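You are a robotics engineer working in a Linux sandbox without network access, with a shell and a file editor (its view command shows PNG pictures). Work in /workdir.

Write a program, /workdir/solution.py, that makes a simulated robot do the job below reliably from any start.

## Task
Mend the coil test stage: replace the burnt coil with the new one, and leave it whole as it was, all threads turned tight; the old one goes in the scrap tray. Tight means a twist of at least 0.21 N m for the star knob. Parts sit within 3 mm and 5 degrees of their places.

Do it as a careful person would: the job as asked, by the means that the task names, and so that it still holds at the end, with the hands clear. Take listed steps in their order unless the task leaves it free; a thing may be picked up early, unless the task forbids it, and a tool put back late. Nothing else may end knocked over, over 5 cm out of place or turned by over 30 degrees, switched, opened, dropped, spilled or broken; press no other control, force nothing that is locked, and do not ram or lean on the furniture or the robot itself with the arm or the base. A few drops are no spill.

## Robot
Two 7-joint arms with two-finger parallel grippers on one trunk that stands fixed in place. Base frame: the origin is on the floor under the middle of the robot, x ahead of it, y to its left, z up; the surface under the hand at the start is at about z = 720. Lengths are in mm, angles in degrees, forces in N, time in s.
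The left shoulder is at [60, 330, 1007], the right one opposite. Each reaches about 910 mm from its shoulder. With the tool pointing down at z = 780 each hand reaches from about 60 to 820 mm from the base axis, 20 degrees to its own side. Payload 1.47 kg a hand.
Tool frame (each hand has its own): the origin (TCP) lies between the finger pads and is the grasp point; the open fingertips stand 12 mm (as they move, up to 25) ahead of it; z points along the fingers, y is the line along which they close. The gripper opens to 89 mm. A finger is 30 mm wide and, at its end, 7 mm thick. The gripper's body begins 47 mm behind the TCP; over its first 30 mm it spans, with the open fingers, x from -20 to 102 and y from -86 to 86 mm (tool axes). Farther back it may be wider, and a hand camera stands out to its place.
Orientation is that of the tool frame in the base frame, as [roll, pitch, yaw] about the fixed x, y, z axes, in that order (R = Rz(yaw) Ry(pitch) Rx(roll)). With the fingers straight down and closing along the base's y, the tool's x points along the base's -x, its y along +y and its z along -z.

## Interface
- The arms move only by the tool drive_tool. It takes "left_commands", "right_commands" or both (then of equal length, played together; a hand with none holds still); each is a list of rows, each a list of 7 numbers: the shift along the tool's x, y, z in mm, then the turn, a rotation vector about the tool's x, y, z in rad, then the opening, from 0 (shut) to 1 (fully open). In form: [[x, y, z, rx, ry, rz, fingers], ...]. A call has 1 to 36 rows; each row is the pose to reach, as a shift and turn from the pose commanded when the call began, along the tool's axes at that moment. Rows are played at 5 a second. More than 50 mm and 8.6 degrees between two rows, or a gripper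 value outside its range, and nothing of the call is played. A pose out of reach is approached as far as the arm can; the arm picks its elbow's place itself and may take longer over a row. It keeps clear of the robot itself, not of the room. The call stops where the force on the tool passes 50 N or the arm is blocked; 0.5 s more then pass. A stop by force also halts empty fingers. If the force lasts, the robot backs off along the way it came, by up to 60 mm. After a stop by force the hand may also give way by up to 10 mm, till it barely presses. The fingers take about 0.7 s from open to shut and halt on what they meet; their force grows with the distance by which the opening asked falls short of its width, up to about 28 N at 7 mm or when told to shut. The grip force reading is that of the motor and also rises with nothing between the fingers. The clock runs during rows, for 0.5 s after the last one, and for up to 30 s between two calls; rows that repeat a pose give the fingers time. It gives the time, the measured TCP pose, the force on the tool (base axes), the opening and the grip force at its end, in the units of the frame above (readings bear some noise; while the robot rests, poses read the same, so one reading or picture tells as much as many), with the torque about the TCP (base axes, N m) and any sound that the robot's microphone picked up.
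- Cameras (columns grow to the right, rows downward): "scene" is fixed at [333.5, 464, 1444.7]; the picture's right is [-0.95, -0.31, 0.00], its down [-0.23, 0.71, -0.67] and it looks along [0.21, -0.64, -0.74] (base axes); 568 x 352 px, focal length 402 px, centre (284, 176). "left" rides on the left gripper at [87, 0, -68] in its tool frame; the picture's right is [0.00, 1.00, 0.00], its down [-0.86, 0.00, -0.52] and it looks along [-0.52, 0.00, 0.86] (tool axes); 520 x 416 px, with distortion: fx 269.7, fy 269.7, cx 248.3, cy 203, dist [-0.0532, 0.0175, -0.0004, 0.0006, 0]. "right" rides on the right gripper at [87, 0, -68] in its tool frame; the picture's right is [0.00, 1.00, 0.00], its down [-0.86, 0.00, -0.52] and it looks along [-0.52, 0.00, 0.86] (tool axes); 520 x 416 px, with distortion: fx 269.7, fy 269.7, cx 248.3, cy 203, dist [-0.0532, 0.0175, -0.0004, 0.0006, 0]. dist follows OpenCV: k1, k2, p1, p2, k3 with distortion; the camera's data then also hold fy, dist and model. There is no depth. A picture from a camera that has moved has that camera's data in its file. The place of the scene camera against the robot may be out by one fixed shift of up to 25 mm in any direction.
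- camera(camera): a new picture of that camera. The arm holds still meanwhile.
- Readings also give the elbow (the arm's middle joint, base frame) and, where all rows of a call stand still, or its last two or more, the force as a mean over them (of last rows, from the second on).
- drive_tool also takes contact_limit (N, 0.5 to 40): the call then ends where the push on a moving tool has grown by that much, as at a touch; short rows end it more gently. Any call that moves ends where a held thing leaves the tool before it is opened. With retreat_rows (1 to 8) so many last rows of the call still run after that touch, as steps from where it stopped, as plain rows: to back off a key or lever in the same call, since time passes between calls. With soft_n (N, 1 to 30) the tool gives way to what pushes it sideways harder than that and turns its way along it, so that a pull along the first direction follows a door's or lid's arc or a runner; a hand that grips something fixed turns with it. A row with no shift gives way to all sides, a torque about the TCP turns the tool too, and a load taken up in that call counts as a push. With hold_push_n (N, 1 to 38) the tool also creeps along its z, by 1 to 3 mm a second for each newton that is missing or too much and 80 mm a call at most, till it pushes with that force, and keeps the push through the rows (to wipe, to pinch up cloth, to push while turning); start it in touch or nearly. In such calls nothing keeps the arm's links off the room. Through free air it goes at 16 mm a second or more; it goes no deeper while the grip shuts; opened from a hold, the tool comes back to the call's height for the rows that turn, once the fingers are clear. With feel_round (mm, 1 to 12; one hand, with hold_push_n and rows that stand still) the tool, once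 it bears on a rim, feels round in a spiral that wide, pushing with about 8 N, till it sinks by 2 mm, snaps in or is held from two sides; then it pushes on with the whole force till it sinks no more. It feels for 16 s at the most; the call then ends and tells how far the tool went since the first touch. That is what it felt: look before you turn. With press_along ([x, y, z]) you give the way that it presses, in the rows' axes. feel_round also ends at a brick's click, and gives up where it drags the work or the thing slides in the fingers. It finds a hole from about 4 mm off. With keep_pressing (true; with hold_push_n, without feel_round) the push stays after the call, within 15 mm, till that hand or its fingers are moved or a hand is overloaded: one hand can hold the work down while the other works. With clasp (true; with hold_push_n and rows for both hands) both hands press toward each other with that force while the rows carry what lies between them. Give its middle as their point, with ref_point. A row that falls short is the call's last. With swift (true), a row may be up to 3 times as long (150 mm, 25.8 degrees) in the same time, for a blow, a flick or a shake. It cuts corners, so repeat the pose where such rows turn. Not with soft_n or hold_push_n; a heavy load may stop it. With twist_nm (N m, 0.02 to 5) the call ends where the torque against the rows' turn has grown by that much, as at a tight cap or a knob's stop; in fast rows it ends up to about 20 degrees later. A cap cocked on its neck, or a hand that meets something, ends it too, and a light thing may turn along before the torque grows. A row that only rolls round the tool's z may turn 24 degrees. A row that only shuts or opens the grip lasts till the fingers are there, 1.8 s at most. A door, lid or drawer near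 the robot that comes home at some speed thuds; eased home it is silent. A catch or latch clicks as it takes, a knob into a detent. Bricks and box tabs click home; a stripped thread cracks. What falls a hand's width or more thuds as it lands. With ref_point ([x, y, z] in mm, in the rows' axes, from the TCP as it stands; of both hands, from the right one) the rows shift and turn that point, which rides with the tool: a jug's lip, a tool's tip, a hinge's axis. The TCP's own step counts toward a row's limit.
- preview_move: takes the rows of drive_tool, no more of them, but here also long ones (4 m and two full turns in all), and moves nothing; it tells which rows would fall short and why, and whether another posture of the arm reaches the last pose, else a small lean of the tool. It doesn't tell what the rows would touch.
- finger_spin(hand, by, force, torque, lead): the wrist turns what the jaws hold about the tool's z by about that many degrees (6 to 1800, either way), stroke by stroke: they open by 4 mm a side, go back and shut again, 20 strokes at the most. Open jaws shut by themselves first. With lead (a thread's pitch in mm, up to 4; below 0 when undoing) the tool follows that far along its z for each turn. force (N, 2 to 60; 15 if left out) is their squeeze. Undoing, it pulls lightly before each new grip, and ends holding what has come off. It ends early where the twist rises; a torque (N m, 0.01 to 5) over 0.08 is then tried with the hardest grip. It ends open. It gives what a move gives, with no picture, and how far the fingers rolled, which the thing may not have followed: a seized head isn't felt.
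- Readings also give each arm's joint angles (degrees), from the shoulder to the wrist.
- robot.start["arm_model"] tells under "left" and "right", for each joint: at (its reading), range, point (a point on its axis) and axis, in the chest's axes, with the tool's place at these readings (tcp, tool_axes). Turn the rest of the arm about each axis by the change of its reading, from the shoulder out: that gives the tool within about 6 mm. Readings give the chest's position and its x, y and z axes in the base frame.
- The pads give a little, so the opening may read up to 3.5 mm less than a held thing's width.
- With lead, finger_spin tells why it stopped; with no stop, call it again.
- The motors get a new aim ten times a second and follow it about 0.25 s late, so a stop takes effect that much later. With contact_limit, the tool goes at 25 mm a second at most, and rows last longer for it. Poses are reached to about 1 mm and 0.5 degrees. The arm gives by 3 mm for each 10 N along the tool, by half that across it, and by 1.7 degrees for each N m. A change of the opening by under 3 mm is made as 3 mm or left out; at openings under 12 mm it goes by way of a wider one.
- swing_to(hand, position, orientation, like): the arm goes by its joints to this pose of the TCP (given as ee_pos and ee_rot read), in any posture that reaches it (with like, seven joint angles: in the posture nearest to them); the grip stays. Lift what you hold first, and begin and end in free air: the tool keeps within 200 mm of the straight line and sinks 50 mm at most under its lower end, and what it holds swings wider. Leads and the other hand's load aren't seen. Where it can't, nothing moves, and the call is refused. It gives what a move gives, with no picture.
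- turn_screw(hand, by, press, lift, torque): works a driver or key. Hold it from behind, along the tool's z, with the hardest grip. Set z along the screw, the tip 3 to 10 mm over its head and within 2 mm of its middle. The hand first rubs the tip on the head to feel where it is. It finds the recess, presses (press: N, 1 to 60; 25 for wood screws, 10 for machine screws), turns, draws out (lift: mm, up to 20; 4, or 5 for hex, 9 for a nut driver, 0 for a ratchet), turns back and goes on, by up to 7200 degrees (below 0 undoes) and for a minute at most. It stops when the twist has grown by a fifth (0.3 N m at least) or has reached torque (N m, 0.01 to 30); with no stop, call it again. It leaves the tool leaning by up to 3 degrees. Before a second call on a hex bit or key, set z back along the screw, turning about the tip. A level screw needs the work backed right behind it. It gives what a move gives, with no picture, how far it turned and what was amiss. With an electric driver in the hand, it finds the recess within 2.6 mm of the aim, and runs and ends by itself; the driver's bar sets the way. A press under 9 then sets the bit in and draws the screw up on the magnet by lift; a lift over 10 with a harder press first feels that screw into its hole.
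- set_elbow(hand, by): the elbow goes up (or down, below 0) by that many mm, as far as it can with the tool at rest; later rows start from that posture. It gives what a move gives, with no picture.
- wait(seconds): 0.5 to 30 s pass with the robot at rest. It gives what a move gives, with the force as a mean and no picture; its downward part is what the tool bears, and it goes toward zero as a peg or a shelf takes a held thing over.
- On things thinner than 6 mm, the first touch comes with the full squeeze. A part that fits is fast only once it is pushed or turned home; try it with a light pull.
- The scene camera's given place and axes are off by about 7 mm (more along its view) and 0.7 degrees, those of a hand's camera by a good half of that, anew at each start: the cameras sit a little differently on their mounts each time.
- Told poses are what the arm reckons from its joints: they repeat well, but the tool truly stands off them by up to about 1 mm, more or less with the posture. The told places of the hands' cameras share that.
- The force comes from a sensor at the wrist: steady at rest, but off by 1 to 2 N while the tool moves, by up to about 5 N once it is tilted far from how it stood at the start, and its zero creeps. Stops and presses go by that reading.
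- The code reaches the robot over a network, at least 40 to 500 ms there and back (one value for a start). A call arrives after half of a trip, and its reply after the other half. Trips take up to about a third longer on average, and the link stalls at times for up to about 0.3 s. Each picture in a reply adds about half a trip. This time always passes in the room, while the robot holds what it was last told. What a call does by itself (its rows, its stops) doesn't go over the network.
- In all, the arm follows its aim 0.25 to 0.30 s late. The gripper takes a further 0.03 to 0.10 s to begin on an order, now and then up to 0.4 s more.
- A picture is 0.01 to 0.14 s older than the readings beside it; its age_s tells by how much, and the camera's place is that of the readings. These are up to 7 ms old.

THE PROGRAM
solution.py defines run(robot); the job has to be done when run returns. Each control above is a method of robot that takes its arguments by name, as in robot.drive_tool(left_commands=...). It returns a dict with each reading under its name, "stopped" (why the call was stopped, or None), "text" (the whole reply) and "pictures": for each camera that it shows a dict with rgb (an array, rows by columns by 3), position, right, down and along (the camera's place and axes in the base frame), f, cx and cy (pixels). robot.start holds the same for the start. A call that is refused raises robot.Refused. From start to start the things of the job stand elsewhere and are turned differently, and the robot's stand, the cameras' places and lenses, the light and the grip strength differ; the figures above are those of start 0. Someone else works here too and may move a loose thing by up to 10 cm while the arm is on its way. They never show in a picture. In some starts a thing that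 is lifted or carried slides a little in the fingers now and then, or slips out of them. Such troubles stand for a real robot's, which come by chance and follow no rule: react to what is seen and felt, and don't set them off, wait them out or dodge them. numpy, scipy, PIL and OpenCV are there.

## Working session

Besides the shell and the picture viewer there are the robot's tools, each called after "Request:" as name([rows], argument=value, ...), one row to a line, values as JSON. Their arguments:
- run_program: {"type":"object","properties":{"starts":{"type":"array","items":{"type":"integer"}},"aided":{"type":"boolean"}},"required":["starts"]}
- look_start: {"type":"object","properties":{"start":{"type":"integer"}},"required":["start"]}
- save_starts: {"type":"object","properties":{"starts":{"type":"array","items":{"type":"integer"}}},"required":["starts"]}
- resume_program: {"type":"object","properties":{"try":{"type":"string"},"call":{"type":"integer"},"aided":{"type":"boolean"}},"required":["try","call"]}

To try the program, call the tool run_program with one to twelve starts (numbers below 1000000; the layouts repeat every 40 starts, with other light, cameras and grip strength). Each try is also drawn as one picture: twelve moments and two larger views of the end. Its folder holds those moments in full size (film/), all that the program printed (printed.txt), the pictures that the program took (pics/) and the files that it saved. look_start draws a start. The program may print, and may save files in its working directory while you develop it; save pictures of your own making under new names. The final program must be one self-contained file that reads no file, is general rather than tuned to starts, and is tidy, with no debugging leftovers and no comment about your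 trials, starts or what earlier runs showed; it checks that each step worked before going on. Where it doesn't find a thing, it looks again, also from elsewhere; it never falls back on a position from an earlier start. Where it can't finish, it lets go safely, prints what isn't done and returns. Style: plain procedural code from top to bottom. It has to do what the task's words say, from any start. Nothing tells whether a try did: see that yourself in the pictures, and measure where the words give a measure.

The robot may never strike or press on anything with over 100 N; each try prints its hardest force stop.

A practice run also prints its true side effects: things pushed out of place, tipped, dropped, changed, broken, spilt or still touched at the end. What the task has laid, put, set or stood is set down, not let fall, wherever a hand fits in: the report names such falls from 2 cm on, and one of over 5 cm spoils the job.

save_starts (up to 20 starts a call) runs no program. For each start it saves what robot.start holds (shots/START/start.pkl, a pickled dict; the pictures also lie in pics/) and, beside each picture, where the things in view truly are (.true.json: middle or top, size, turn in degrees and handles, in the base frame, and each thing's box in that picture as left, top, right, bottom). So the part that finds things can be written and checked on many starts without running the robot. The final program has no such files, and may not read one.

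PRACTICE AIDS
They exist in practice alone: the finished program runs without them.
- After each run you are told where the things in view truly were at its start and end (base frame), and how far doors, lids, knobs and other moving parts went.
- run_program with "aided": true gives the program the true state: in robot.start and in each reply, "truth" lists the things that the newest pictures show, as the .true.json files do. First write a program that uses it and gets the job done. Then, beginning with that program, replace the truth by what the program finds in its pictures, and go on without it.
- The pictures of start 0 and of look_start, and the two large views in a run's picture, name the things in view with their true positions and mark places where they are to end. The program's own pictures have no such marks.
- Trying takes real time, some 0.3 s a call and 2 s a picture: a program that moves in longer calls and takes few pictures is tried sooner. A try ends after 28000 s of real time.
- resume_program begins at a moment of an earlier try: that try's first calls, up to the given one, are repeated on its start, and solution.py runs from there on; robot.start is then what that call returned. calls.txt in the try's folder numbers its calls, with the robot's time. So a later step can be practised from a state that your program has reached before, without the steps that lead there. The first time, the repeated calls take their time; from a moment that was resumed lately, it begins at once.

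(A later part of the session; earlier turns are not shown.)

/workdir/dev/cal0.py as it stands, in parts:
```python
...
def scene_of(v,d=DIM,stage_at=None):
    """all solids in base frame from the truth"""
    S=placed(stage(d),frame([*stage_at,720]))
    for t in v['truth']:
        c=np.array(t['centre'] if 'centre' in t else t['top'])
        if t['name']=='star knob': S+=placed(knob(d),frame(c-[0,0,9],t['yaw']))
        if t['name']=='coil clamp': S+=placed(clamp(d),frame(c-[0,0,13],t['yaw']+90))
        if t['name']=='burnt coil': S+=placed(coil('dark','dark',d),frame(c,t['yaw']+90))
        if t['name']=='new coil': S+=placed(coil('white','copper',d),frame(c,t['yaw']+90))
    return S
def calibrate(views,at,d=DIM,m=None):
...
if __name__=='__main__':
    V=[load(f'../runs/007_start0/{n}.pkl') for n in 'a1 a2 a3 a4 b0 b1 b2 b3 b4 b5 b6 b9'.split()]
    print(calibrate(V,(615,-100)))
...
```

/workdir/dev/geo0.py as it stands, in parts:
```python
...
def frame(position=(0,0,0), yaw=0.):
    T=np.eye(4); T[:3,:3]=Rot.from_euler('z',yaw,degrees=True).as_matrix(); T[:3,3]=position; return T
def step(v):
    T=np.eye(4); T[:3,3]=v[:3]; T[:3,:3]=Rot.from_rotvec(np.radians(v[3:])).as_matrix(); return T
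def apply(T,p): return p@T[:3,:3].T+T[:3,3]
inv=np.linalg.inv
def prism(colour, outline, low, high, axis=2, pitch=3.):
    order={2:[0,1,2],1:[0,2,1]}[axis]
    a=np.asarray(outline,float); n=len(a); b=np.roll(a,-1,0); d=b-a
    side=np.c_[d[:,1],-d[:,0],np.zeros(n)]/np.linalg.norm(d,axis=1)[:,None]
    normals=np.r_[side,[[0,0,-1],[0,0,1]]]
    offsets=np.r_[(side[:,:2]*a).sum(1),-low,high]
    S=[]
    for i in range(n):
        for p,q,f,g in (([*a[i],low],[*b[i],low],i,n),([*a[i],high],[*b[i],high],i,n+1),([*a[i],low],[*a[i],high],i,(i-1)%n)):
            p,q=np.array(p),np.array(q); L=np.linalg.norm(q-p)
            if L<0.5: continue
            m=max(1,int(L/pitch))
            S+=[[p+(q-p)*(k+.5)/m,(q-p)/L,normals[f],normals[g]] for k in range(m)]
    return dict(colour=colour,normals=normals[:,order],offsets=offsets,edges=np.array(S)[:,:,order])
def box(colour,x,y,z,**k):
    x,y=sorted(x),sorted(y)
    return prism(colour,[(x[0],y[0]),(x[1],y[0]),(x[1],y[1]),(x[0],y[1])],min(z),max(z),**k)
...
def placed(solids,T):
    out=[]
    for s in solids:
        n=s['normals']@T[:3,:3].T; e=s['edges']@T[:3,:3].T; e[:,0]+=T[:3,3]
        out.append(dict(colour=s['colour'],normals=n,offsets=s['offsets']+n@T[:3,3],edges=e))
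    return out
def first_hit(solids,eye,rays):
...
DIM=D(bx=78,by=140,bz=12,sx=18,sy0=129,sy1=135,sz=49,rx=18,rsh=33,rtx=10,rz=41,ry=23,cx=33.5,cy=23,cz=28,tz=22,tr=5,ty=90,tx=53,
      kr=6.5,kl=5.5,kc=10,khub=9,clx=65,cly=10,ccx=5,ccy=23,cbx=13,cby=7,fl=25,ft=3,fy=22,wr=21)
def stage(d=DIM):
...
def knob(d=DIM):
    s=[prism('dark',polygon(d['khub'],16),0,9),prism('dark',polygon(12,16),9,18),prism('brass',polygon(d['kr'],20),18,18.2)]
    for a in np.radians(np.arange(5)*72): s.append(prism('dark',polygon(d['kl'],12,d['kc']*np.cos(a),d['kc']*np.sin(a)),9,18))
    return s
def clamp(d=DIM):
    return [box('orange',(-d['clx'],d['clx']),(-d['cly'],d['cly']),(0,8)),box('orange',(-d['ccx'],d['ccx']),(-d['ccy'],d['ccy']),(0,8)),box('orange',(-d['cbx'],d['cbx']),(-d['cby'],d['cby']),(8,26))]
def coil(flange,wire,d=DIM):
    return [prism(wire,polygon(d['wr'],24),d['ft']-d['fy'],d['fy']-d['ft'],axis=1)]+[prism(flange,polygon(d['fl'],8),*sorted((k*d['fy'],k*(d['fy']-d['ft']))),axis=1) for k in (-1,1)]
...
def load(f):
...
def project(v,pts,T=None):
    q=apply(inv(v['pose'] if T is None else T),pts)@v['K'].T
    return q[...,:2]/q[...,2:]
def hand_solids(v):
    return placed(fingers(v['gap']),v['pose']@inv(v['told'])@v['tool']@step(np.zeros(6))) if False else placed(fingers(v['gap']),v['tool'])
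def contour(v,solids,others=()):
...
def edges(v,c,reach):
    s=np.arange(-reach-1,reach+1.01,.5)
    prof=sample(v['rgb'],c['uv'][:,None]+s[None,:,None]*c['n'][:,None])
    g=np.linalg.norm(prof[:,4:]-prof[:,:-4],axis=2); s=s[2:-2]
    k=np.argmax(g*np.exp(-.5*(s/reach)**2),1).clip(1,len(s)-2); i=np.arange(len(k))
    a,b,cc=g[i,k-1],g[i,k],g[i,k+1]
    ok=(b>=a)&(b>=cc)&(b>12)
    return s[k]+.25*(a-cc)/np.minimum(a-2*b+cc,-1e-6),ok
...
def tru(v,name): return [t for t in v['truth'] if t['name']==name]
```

View /workdir/dev/a.png

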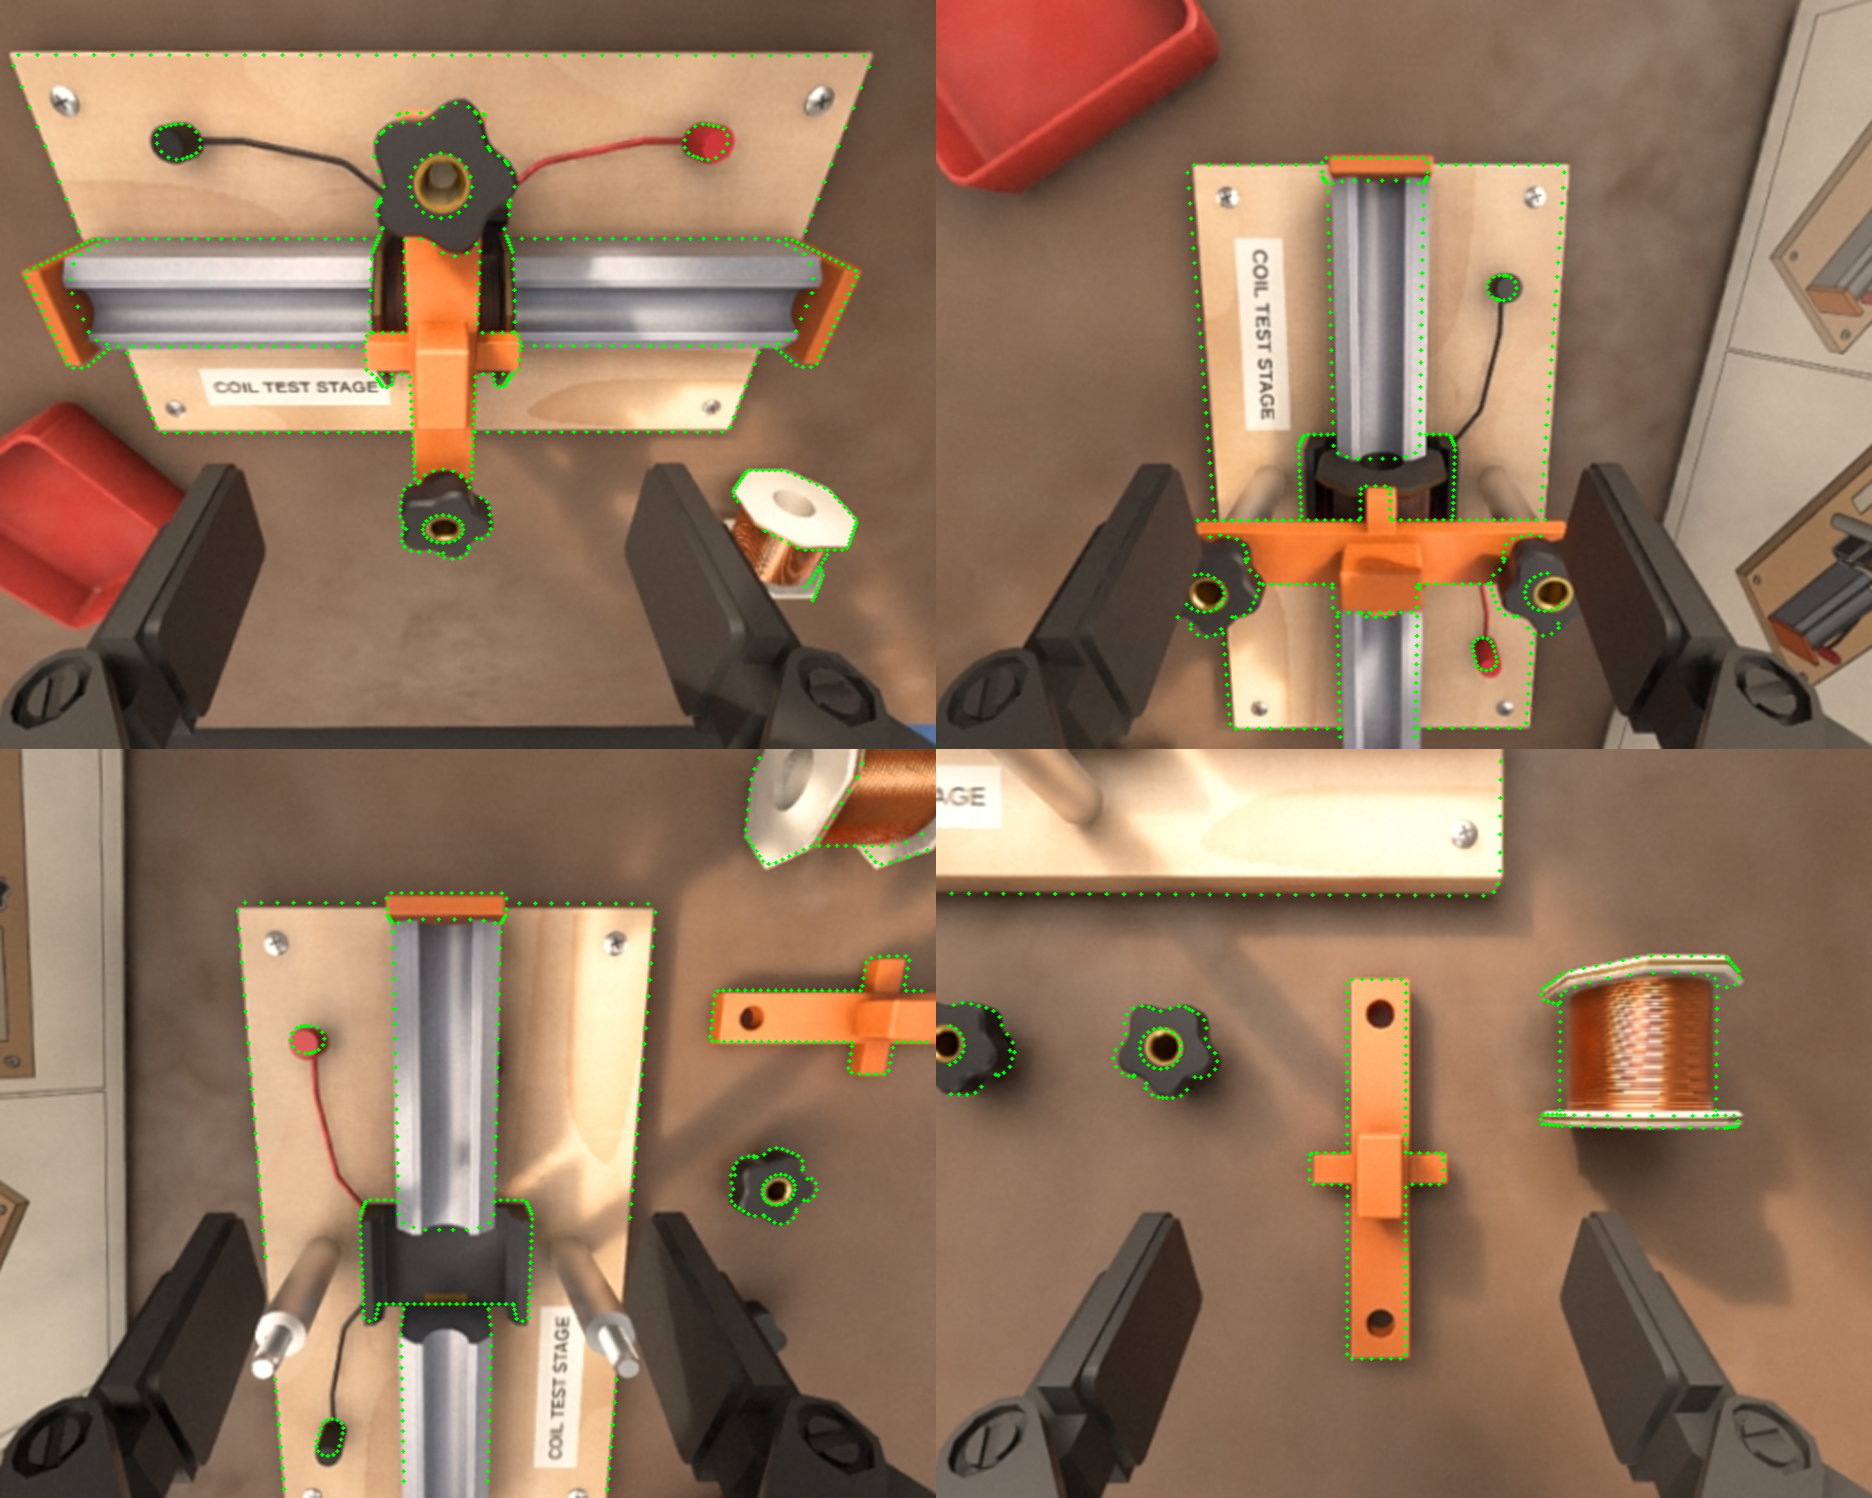

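```bash
cd /workdir/dev; sed -i 's/m=max(1,int(L\/pitch))/m=max(1,int(L\/pitch+0.4871))/' geo0.py; cat > cal1.py <<'EOF'
from cal0 import *
import glob,sys
sets=[([load(f'../runs/007_start0/{n}.pkl') for n in 'a1 a2 a3 a4 a5 b0 b1 b2 b3 b4 b5 b6 b7 b8 b9 b10 b11 clamp0 coil0'.split()],(615,-100))]
for s in (41,42,43,44,45,47,71):
    for h in ('left','right'):
        V=[load(f'../runs/011_start{s}/cal_{h}{i}.pkl') for i in range(4)]
        at=tru(V[1],'coil clamp')[0]['centre'][:2]
        if h=='right': V+=[load(f'../runs/011_start{s}/{n}.pkl') for n in ('coil0','coil1')]
        sets.append((V,at))
d={k:float(v) for k,v in DIM.items()}; keys=list(d)
ms=[calibrate(V,at)[0] for V,at in sets]
nuis={v['name']:np.zeros(3) for V,at in sets for v in V}
for it,reach in enumerate((3,3,2,2)):
    nv=len(nuis); N=len(keys)+6*len(sets)+3*nv; rows=[]; vi=0
    for si,(V,at) in enumerate(sets):
        for v in V:
            P=lambda m,n: frame(n)@v['told']@step(m)
            n0=nuis[v['name']]
            v['pose']=P(ms[si],n0)
            c=contour(v,scene_of(v,d,at),hand_solids(v)); s,ok=edges(v,c,reach)
            J=np.zeros((len(s),N))
            dd=lambda p,T=None:((project(v,p,T)-c['uv'])*c['n']).sum(1)/.001
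            for j,k in enumerate(keys):
                if it==0 or True:
                    d2=dict(d); d2[k]+=.001
                    key=(it,k)
                    cache=globals().setdefault('C',{})
                    if key not in cache: cache[key]=dict(stage=stage(d2),knob=knob(d2),clamp=clamp(d2),coil=coil('a','b',d2))
                    M=cache[key]; pts=[apply(frame([*at,720]),np.concatenate([q['edges'][:,0] for q in M['stage']]))]
                    for t in v['truth']:
                        cc=np.array(t.get('centre',[0,0,0]))
                        for nm,mm,dz,dy in (('star knob','knob',9,0),('coil clamp','clamp',13,90),('burnt coil','coil',0,90),('new coil','coil',0,90)):
                            if t['name']==nm: pts.append(apply(frame(cc-[0,0,dz],t['yaw']+dy),np.concatenate([q['edges'][:,0] for q in M[mm]])))
                    J[:,j]=dd(np.concatenate(pts)[c['idx']])
            for j in range(6): J[:,len(keys)+6*si+j]=dd(c['p'],P(ms[si]+np.eye(6)[j]*.001,n0))
            for j in range(3): J[:,len(keys)+6*len(sets)+3*vi+j]=dd(c['p'],P(ms[si],n0+np.eye(3)[j]*.001))
            vi+=1; rows.append(np.c_[J,s][ok].astype(np.float32))
    A=np.concatenate(rows); J,s=A[:,:-1],A[:,-1]; x=np.zeros(N)
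    pr=np.r_[[1.]*len(keys),([.1]*3+[5]*3)*len(sets),[30]*(3*nv)]
    cur=np.r_[np.zeros(len(keys)),np.concatenate(ms),np.concatenate(list(nuis.values()))]
    for k in range(6):
        w=(1/(1+((s-J@x.astype(np.float32))/(reach/4))**2)).astype(np.float32); x=np.linalg.solve(J.T*w@J+np.diag(pr),J.T*w@s-pr*cur)
    for j,k in enumerate(keys): d[k]+=x[j]
    ms=[m+x[len(keys)+6*i:][:6] for i,m in enumerate(ms)]
    for i,k in enumerate(nuis): nuis[k]=nuis[k]+x[len(keys)+6*len(sets)+3*i:][:3]
    print(it,np.median(abs(s-J@x)),{k:round(float(v),1) for k,v in d.items()},flush=True)
for m in ms: print(m.round(2))
for k,v in list(nuis.items())[:50]: print(k,v.round(2))
pickle.dump((d,ms,nuis),open('cal1.pkl','wb'))
EOF
time python3 cal1.py
```

```text
0 0.2616757794906124 {'bx': 77.9, 'by': 139.9, 'bz': 11.7, 'sx': 17.8, 'sy0': 130.0, 'sy1': 135.7, 'sz': 48.8, 'rx': 17.9, 'rsh': 36.2, 'rtx': 11.9, 'rz': 38.9, 'ry': 22.6, 'cx': 33.0, 'cy': 22.6, 'cz': 29.6, 'tz': 23.7, 'tr': 5.6, 'ty': 90.0, 'tx': 52.1, 'kr': 5.9, 'kl': 5.4, 'kc': 10.0, 'khub': 8.3, 'clx': 64.8, 'cly': 10.0, 'ccx': 4.8, 'ccy': 22.8, 'cbx': 12.8, 'cby': 6.6, 'fl': 24.6, 'ft': 3.0, 'fy': 21.9, 'wr': 19.6}
1 0.24055524493296468 {'bx': 77.9, 'by': 139.8, 'bz': 11.8, 'sx': 17.8, 'sy0': 130.3, 'sy1': 135.8, 'sz': 48.8, 'rx': 17.9, 'rsh': 36.6, 'rtx': 11.7, 'rz': 40.1, 'ry': 22.6, 'cx': 32.9, 'cy': 22.6, 'cz': 30.0, 'tz': 24.4, 'tr': 5.6, 'ty': 90.0, 'tx': 52.0, 'kr': 5.8, 'kl': 5.4, 'kc': 10.0, 'khub': 8.2, 'clx': 64.7, 'cly': 9.9, 'ccx': 4.8, 'ccy': 22.7, 'cbx': 12.8, 'cby': 6.6, 'fl': 24.5, 'ft': 3.3, 'fy': 21.9, 'wr': 19.1}
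2 0.18906024416116904 {'bx': 77.9, 'by': 139.8, 'bz': 11.8, 'sx': 17.8, 'sy0': 130.3, 'sy1': 135.8, 'sz': 48.8, 'rx': 17.9, 'rsh': 36.5, 'rtx': 11.6, 'rz': 40.6, 'ry': 22.6, 'cx': 32.9, 'cy': 22.5, 'cz': 30.0, 'tz': 24.5, 'tr': 5.6, 'ty': 90.0, 'tx': 52.0, 'kr': 5.9, 'kl': 5.3, 'kc': 10.1, 'khub': 8.2, 'clx': 64.8, 'cly': 10.0, 'ccx': 4.8, 'ccy': 22.8, 'cbx': 12.8, 'cby': 6.6, 'fl': 24.4, 'ft': 3.7, 'fy': 22.0, 'wr': 19.1}
3 0.18177186080178306 {'bx': 77.9, 'by': 139.8, 'bz': 11.7, 'sx': 17.8, 'sy0': 130.3, 'sy1': 135.8, 'sz': 48.7, 'rx': 17.9, 'rsh': 36.5, 'rtx': 11.4, 'rz': 40.7, 'ry': 22.6, 'cx': 32.9, 'cy': 22.5, 'cz': 30.1, 'tz': 24.5, 'tr': 5.6, 'ty': 90.0, 'tx': 52.0, 'kr': 5.9, 'kl': 5.3, 'kc': 10.1, 'khub': 8.2, 'clx': 64.8, 'cly': 10.0, 'ccx': 4.8, 'ccy': 22.8, 'cbx': 12.8, 'cby': 6.6, 'fl': 24.4, 'ft': 3.9, 'fy': 22.0, 'wr': 19.1}
[ 0.23 -0.89 -1.36 -0.57  0.27  0.03]
[-0.67  1.4   2.62 -0.17 -0.11  0.2 ]
[-2.35  0.31 -2.29 -0.07 -0.17  0.41]
[-1.07  3.34  3.53 -0.4  -0.23  0.07]
[ 0.49  0.23 -4.11  0.18 -0.5   0.01]
[-2.24 -1.11 -5.46 -0.43 -0.08  0.11]
[ 1.95  1.79  7.45 -0.23  0.41  0.05]
[ 0.22 -2.28 -5.62 -0.04 -0.1  -0.04]
[ 0.1   0.07 -0.18 -0.26  0.17 -0.25]
[-2.94  1.03  1.27  0.15  0.08  0.06]
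[ 2.47 -4.55 -2.52 -0.1   0.06 -0.34]
[-0.27  1.06 -3.08 -0.04 -0.03 -0.33]
[ 2.54  0.46 -2.39  0.3   0.37 -0.22]
[-0.5   1.25 -4.84  0.04 -0.05 -0.52]
[-0.32 -1.9   2.63 -0.52  0.26  0.04]
../runs/007_start0/a1.pkl [-0.05 -0.8   0.15]
../runs/007_start0/a2.pkl [-0.81 -0.47  0.06]
../runs/007_start0/a3.pkl [-1.08 -0.92 -0.09]
../runs/007_start0/a4.pkl [-1.21 -0.03 -0.1 ]
../runs/007_start0/a5.pkl [-1.13 -0.59 -0.3 ]
../runs/007_start0/b0.pkl [ 0.   -0.68  0.09]
../runs/007_start0/b1.pkl [ 0.03 -0.65  0.29]
../runs/007_start0/b2.pkl [-0.61 -0.35  0.09]
../runs/007_start0/b3.pkl [-0.76 -0.78  0.11]
../runs/007_start0/b4.pkl [-1.13 -0.09  0.1 ]
../runs/007_start0/b5.pkl [-1.07 -0.49 -0.17]
../runs/007_start0/b6.pkl [-0.36  0.12  0.  ]
../runs/007_start0/b7.pkl [-0.12 -0.3  -0.13]
../runs/007_start0/b8.pkl [0.25 0.08 0.02]
../runs/007_start0/b9.pkl [-0.4   0.47 -0.14]
../runs/007_start0/b10.pkl [ 0.24  0.01 -0.07]
../runs/007_start0/b11.pkl [-0.45  0.46 -0.37]
../runs/007_start0/clamp0.pkl [-0.53 -0.51  0.2 ]
../runs/007_start0/coil0.pkl [-0.36 -0.32  0.16]
../runs/011_start41/cal_left0.pkl [ 0.09 -0.58 -0.02]
../runs/011_start41/cal_left1.pkl [-0.2  -0.19 -0.05]
../runs/011_start41/cal_left2.pkl [ 0.03 -0.15  0.12]
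../runs/011_start41/cal_left3.pkl [-0.19 -0.23 -0.07]
../runs/011_start41/cal_right0.pkl [0.74 0.37 0.02]
../runs/011_start41/cal_right1.pkl [ 0.03  0.15 -0.05]
../runs/011_start41/cal_right2.pkl [0.12 0.04 0.09]
../runs/011_start41/cal_right3.pkl [ 0.18  0.61 -0.02]
../runs/011_start41/coil0.pkl [ 0.22  0.2  -0.04]
../runs/011_start41/coil1.pkl [-0.01  0.03 -0.01]
../runs/011_start42/cal_left0.pkl [ 0.04 -0.6  -0.05]
../runs/011_start42/cal_left1.pkl [-0.15 -0.13  0.05]
../runs/011_start42/cal_left2.pkl [-0.22 -0.08  0.  ]
../runs/011_start42/cal_left3.pkl [-0.1  -0.19  0.03]
../runs/011_start42/cal_right0.pkl [ 0.86  0.49 -0.02]
../runs/011_start42/cal_right1.pkl [-0.13  0.36 -0.11]
../runs/011_start42/cal_right2.pkl [0.05 0.36 0.01]
../runs/011_start42/cal_right3.pkl [0.1  0.7  0.02]
../runs/011_start42/coil0.pkl [0.24 0.33 0.01]
../runs/011_start42/coil1.pkl [0.35 0.28 0.05]
../runs/011_start43/cal_left0.pkl [ 0.78 -0.38 -0.03]
../runs/011_start43/cal_left1.pkl [ 0.1  -0.48 -0.08]
../runs/011_start43/cal_left2.pkl [ 0.34 -0.13  0.01]
../runs/011_start43/cal_left3.pkl [-0.03 -0.44  0.04]
../runs/011_start43/cal_right0.pkl [-0.24 -0.75  0.22]
../runs/011_start43/cal_right1.pkl [ 0.04 -0.25 -0.05]
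../runs/011_start43/cal_right2.pkl [0.03 0.09 0.01]
../runs/011_start43/cal_right3.pkl [ 0.47 -0.3  -0.2 ]
../runs/011_start43/coil0.pkl [ 0.25 -0.39 -0.  ]
../runs/011_start43/coil1.pkl [ 0.03 -0.21  0.02]
../runs/011_start44/cal_left0.pkl [-0.24  0.33  0.09]
real	1m4.789s
user	1m5.934s
sys	0m1.271s
```

```bash
cd /workdir/dev; cat > col0.py <<'EOF'
from cal0 import *
d,ms,nuis=pickle.load(open('cal1.pkl','rb'))
def tray():
    return [box('red',(-55,55),(-55,55),(0,4))]+[box('red',(k*54,k*57),(-57,57),(0,29)) for k in (-1,1)]+[box('red',(-57,57),(k*54,k*57),(0,29)) for k in (-1,1)]
data=[]
for s in (41,42,43,44,45,46,47,50,71,73):
    for h in ('left','right'):
        V=[load(f'../runs/011_start{s}/cal_{h}{i}.pkl') for i in range(4)]
        at=tru(V[1],'coil clamp')[0]['centre'][:2]
        m,res=calibrate(V,at,d)
        V+=[load(f'../runs/011_start{s}/{n}.pkl') for n in (('coil0','coil1','h02','h03','survey_right') if h=='right' else ('tray','survey_left'))]
        for v in V:
            v['pose']=v['told']@step(m)
            S=scene_of(v,d,at)
            for t in tru(v,'scrap tray'): S+=placed(tray(),frame([*t['centre'][:2],720],t['yaw']))
            S+=hand_solids(v)+[box('table',(at[0]-240,at[0]+90),(at[1]-330,at[1]+330),(700,720),pitch=999)]
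            u,w=np.meshgrid(np.arange(0,520,2),np.arange(0,416,2))
            rays=np.c_[u.ravel(),w.ravel(),np.ones(u.size)]@inv(v['K']).T@v['pose'][:3,:3].T
            col=np.array([q['colour'] for q in S]+['none'])[first_hit(S,v['pose'][:3,3],rays)].reshape(u.shape)
            im=v['rgb'][::2,::2]; med=np.median(im.reshape(-1,3),0)
            for c in np.unique(col):
                mk=cv2.erode((col==c).astype(np.uint8),np.ones((3,3)))>0
                px=im[mk]
                if len(px): data.append((s,h,v['name'],c,med,px[np.random.permutation(len(px))[:400]]))
pickle.dump(data,open('col0.pkl','wb'))
EOF
time python3 col0.py; cat > col1.py <<'EOF'
import pickle,numpy as np,cv2
data=pickle.load(open('col0.pkl','rb'))
cols=dict(table=(60,90,130),wood=(120,220,240),orange=(0,128,255),copper=(0,60,200),red=(200,0,255),brass=(0,255,255),steel=(255,120,0),dark=(0,255,0),white=(255,255,255))
W=900; A=np.zeros((W,W,3),np.uint8); B=A.copy()
pts=[]
for s,h,n,c,med,px in data:
    if c not in cols: continue
    px=px[:60]+5
    for p in px: pts.append((np.log(p[0]/p[1]),np.log(p[1]/p[2]),np.log(p.mean()/(med.mean()+5)),c))
np.random.seed(0)
for i in np.random.permutation(len(pts)):
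    a,b,l,c=pts[i]
    x,y=int((a+.2)/1.7*W),int(W-(b+.3)/1.5*W)
    if 0<=x<W and 0<=y<W: A[y,x]=cols[c]
    x,y=int((a+b+.4)/2.6*W),int(W-(l+1.8)/3*W)
    if 0<=x<W and 0<=y<W: B[y,x]=cols[c]
for t in np.arange(-.2,1.5,.2): cv2.putText(A,'%.1f'%t,(int((t+.2)/1.7*W),W-5),0,.45,(200,200,200)); cv2.putText(A,'%.1f'%t,(0,int(W-(t+.3)/1.5*W)),0,.45,(200,200,200))
for t in np.arange(-1.8,2.2,.2): cv2.putText(B,'%.1f'%t,(int((t+.4)/2.6*W),W-5),0,.45,(200,200,200)); cv2.putText(B,'%.1f'%t,(0,int(W-(t+1.8)/3*W)),0,.45,(200,200,200))
cv2.imwrite('a.png',np.hstack([A,B]))
for c in cols:
    P=np.array([p[:3] for p in pts if p[3]==c])
    print(c,'RG',np.percentile(P[:,0],[2,10,50,90,98]).round(2),'GB',np.percentile(P[:,1],[2,10,50,90,98]).round(2),'RB',np.percentile(P[:,0]+P[:,1],[2,10,50,90,98]).round(2),'L',np.percentile(P[:,2],[2,10,50,90,98]).round(2))
for s,h,n,c,med,px in data:
    if c=='table' and 'cal' in n and n[-5]=='1': m=np.median(px,0)+5; print(s,h,m-5,np.log(m[:2]/m[1:]).round(2),med)
EOF
python3 col1.py
```

```text
Traceback (most recent call last):
  File "/workdir/dev/col0.py", line 11, in <module>
    V+=[load(f'../runs/011_start{s}/{n}.pkl') for n in (('coil0','coil1','h02','h03','survey_right') if h=='right' else ('tray','survey_left'))]
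        ~~~~^^^^^^^^^^^^^^^^^^^^^^^^^^^^^^^^^
  File "/workdir/dev/geo0.py", line 77, in load
    d=pickle.load(open(f,'rb')); p=d['pic']
                  ~~~~^^^^^^^^
FileNotFoundError: [Errno 2] No such file or directory: '../runs/011_start43/h02.pkl'

real	0m26.720s
user	0m43.186s
sys	0m0.596s
Traceback (most recent call last):
  File "/workdir/dev/col1.py", line 2, in <module>
    data=pickle.load(open('col0.pkl','rb'))
                     ~~~~^^^^^^^^^^^^^^^^^
FileNotFoundError: [Errno 2] No such file or directory: 'col0.pkl'
```

View /workdir/dev/a.png

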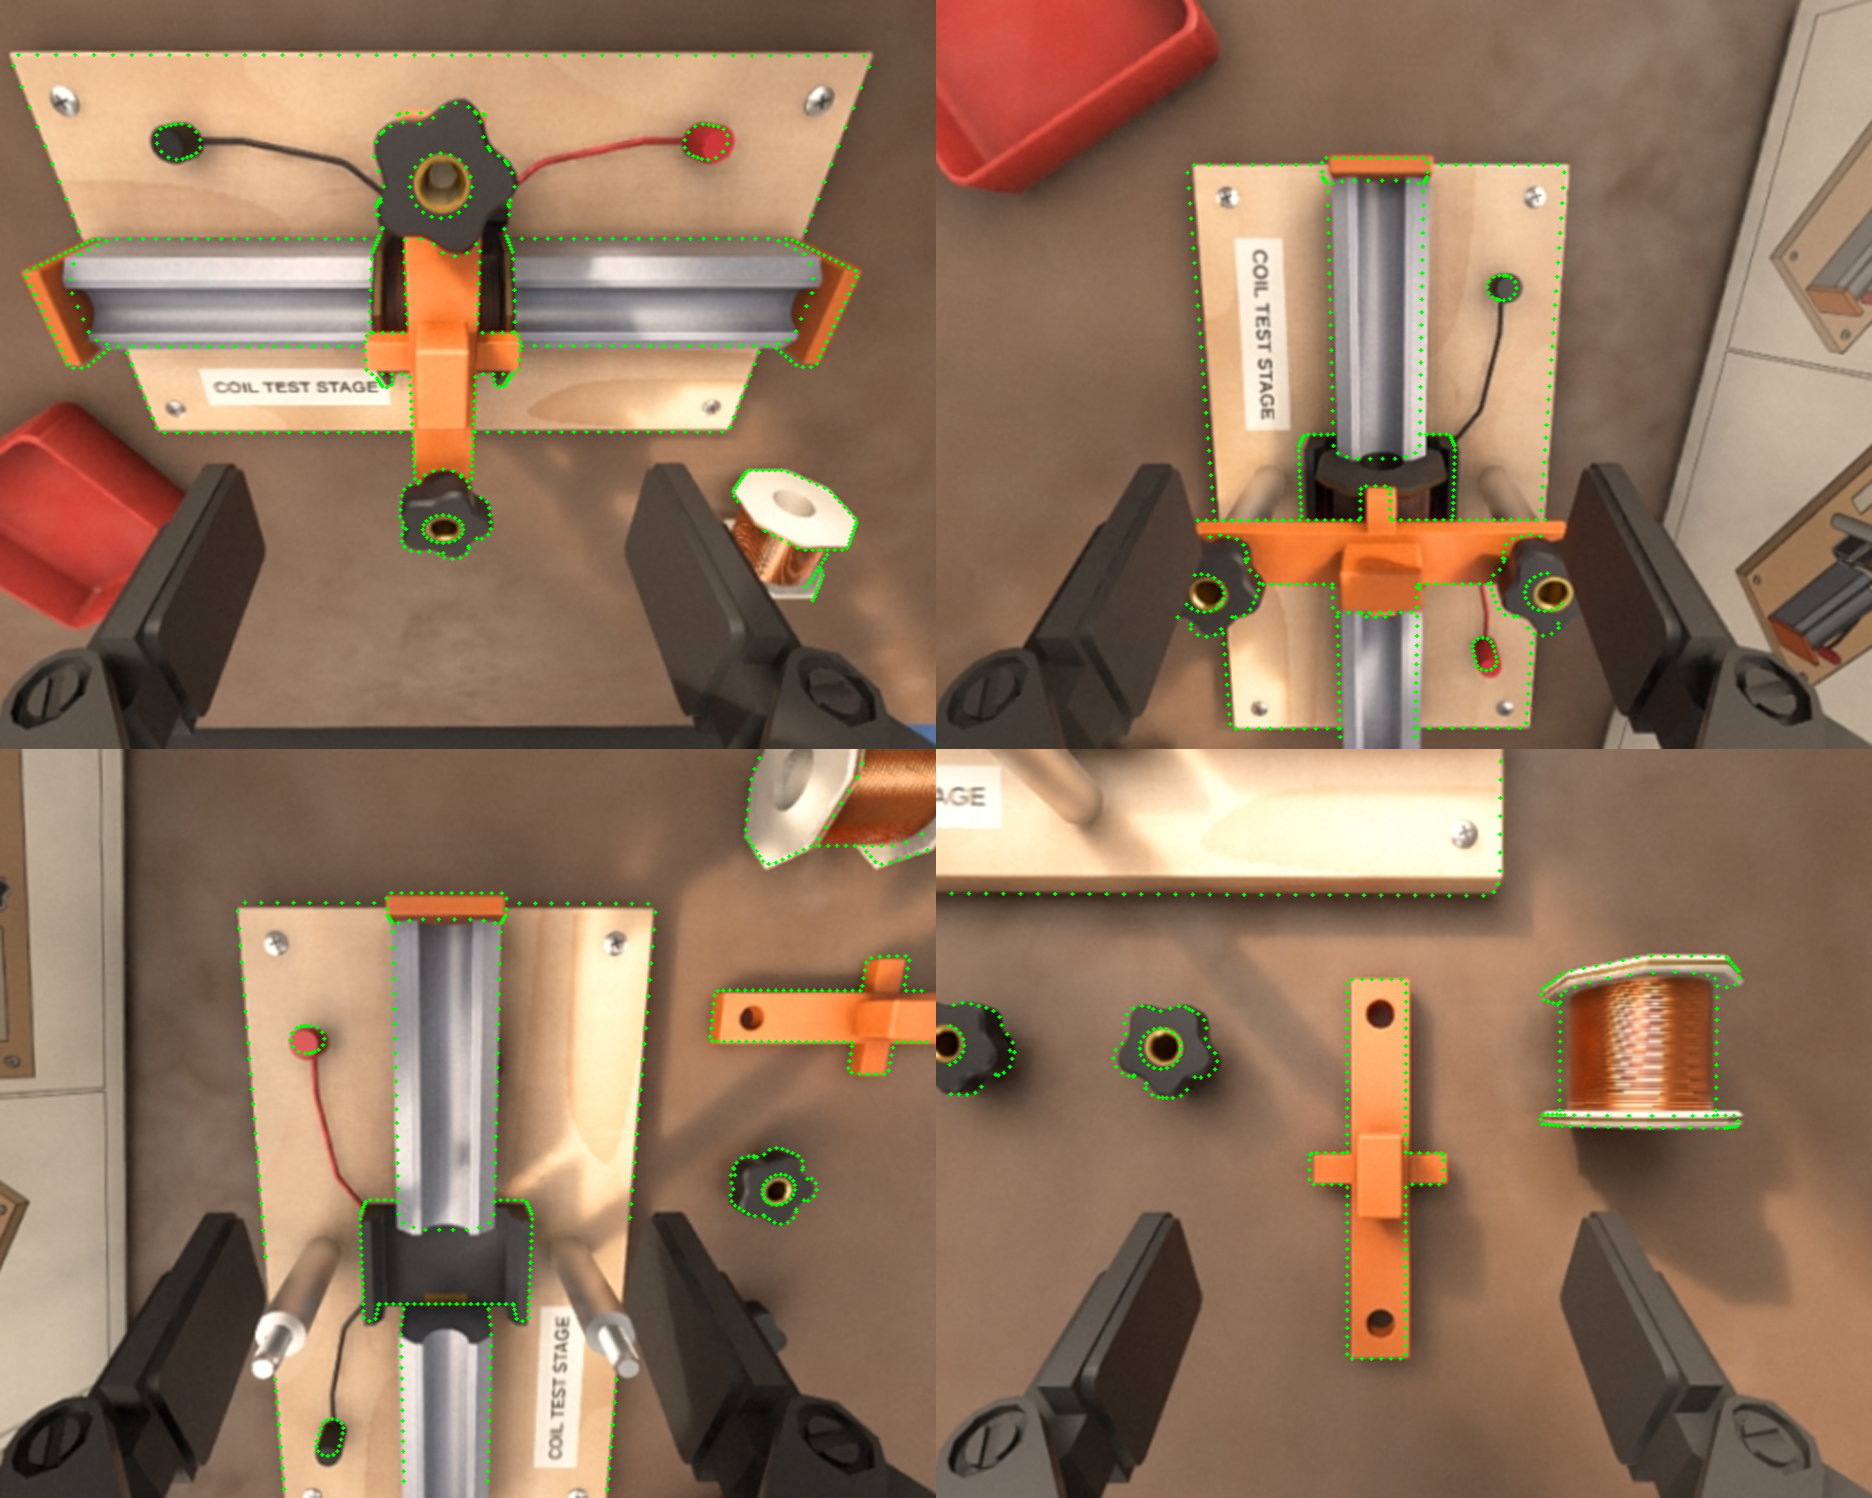

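```bash
cd /workdir/dev; sed -i "s/for n in (('coil0','coil1','h02','h03','survey_right') if h=='right' else ('tray','survey_left'))\]/for n in (('coil0','coil1','h02','h03','survey_right') if h=='right' else ('tray','survey_left')) if __import__('os').path.exists(f'..\/runs\/011_start{s}\/{n}.pkl')]/" col0.py; export OMP_NUM_THREADS=1 OPENBLAS_NUM_THREADS=1; time python3 col0.py && python3 col1.py
```

```text
table RG [0.11 0.13 0.19 0.24 0.28] GB [0.06 0.09 0.16 0.22 0.25] RB [0.18 0.24 0.35 0.45 0.51] L [-0.54 -0.29 -0.    0.22  0.4 ]
wood RG [0.   0.05 0.15 0.22 0.25] GB [0.01 0.09 0.18 0.25 0.28] RB [0.01 0.14 0.34 0.46 0.52] L [-0.23  0.03  0.41  0.65  0.78]
orange RG [0.39 0.47 0.59 0.69 0.76] GB [0.28 0.39 0.58 0.77 0.9 ] RB [0.68 0.87 1.17 1.46 1.62] L [-0.65 -0.44 -0.03  0.27  0.38]
copper RG [0.11 0.23 0.53 0.71 0.81] GB [0.06 0.18 0.56 0.82 1.  ] RB [0.2  0.41 1.09 1.53 1.78] L [-0.85 -0.58 -0.13  0.45  0.67]
red RG [0.43 0.75 0.97 1.14 1.24] GB [-0.1   0.    0.11  0.21  0.29] RB [0.5  0.81 1.07 1.28 1.42] L [-0.99 -0.73 -0.22  0.11  0.27]
brass RG [0.04 0.13 0.25 0.43 0.54] GB [0.1  0.3  0.71 1.61 1.99] RB [0.15 0.45 0.97 2.05 2.45] L [-1.56 -1.2  -0.58  0.01  0.46]
steel RG [-0.09 -0.07 -0.02  0.04  0.11] GB [-0.14 -0.11 -0.05  0.    0.06] RB [-0.21 -0.17 -0.07  0.04  0.15] L [-0.44 -0.18  0.25  0.53  0.63]
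dark RG [-0.04  0.    0.08  0.26  0.42] GB [-0.1  -0.05  0.03  0.22  0.38] RB [-0.1  -0.05  0.11  0.49  0.72] L [-2.56 -1.57 -0.76 -0.31  0.01]
white RG [-0.01  0.    0.06  0.13  0.23] GB [0.   0.02 0.08 0.22 0.47] RB [0.   0.03 0.15 0.34 0.69] L [-0.54 -0.06  0.4   0.71  0.79]
41 left [136. 106.  88.] [0.24 0.18] [133. 103.  87.]
41 right [157. 130. 109.] [0.18 0.17] [163. 134. 113.]
42 left [94.5 73.  57.5] [0.24 0.22] [110.  89.  72.]
42 right [110.  87.  69.] [0.22 0.22] [124. 100.  84.]
43 left [106.5  89.5  80. ] [0.17 0.11] [111.  92.  83.]
43 right [125. 104.  93.] [0.18 0.11] [127. 105.  94.]
44 left [106.5  89.5  73.5] [0.17 0.19] [120.  98.  82.]
44 right [132.5 107.   85.5] [0.21 0.21] [137. 115.  96.]
45 left [113.  91.  76.] [0.21 0.17] [107.  86.  73.]
45 right [124. 101.  85.] [0.2  0.16] [122.  98.  84.]
46 left [137. 106.  83.] [0.25 0.23] [135. 102.  79.]
46 right [146. 113.  88.] [0.25 0.24] [146. 109.  84.]
47 left [101.  81.  69.] [0.21 0.15] [107.  84.  74.]
47 right [88. 72. 63.] [0.19 0.12] [94. 77. 69.]
50 left [90. 69. 57.] [0.25 0.18] [98. 77. 63.]
50 right [113.   88.   71.5] [0.24 0.2 ] [121.  96.  79.]
71 left [119.  96.  76.] [0.21 0.22] [121.  95.  77.]
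71 right [131. 107.  85.] [0.19 0.22] [133. 108.  87.]
73 left [142. 121. 106.] [0.15 0.13] [146. 123. 110.]
73 right [121. 105.  93.] [0.14 0.12] [124. 107.  95.]
real	1m43.031s
user	1m40.336s
sys	0m1.673s
```

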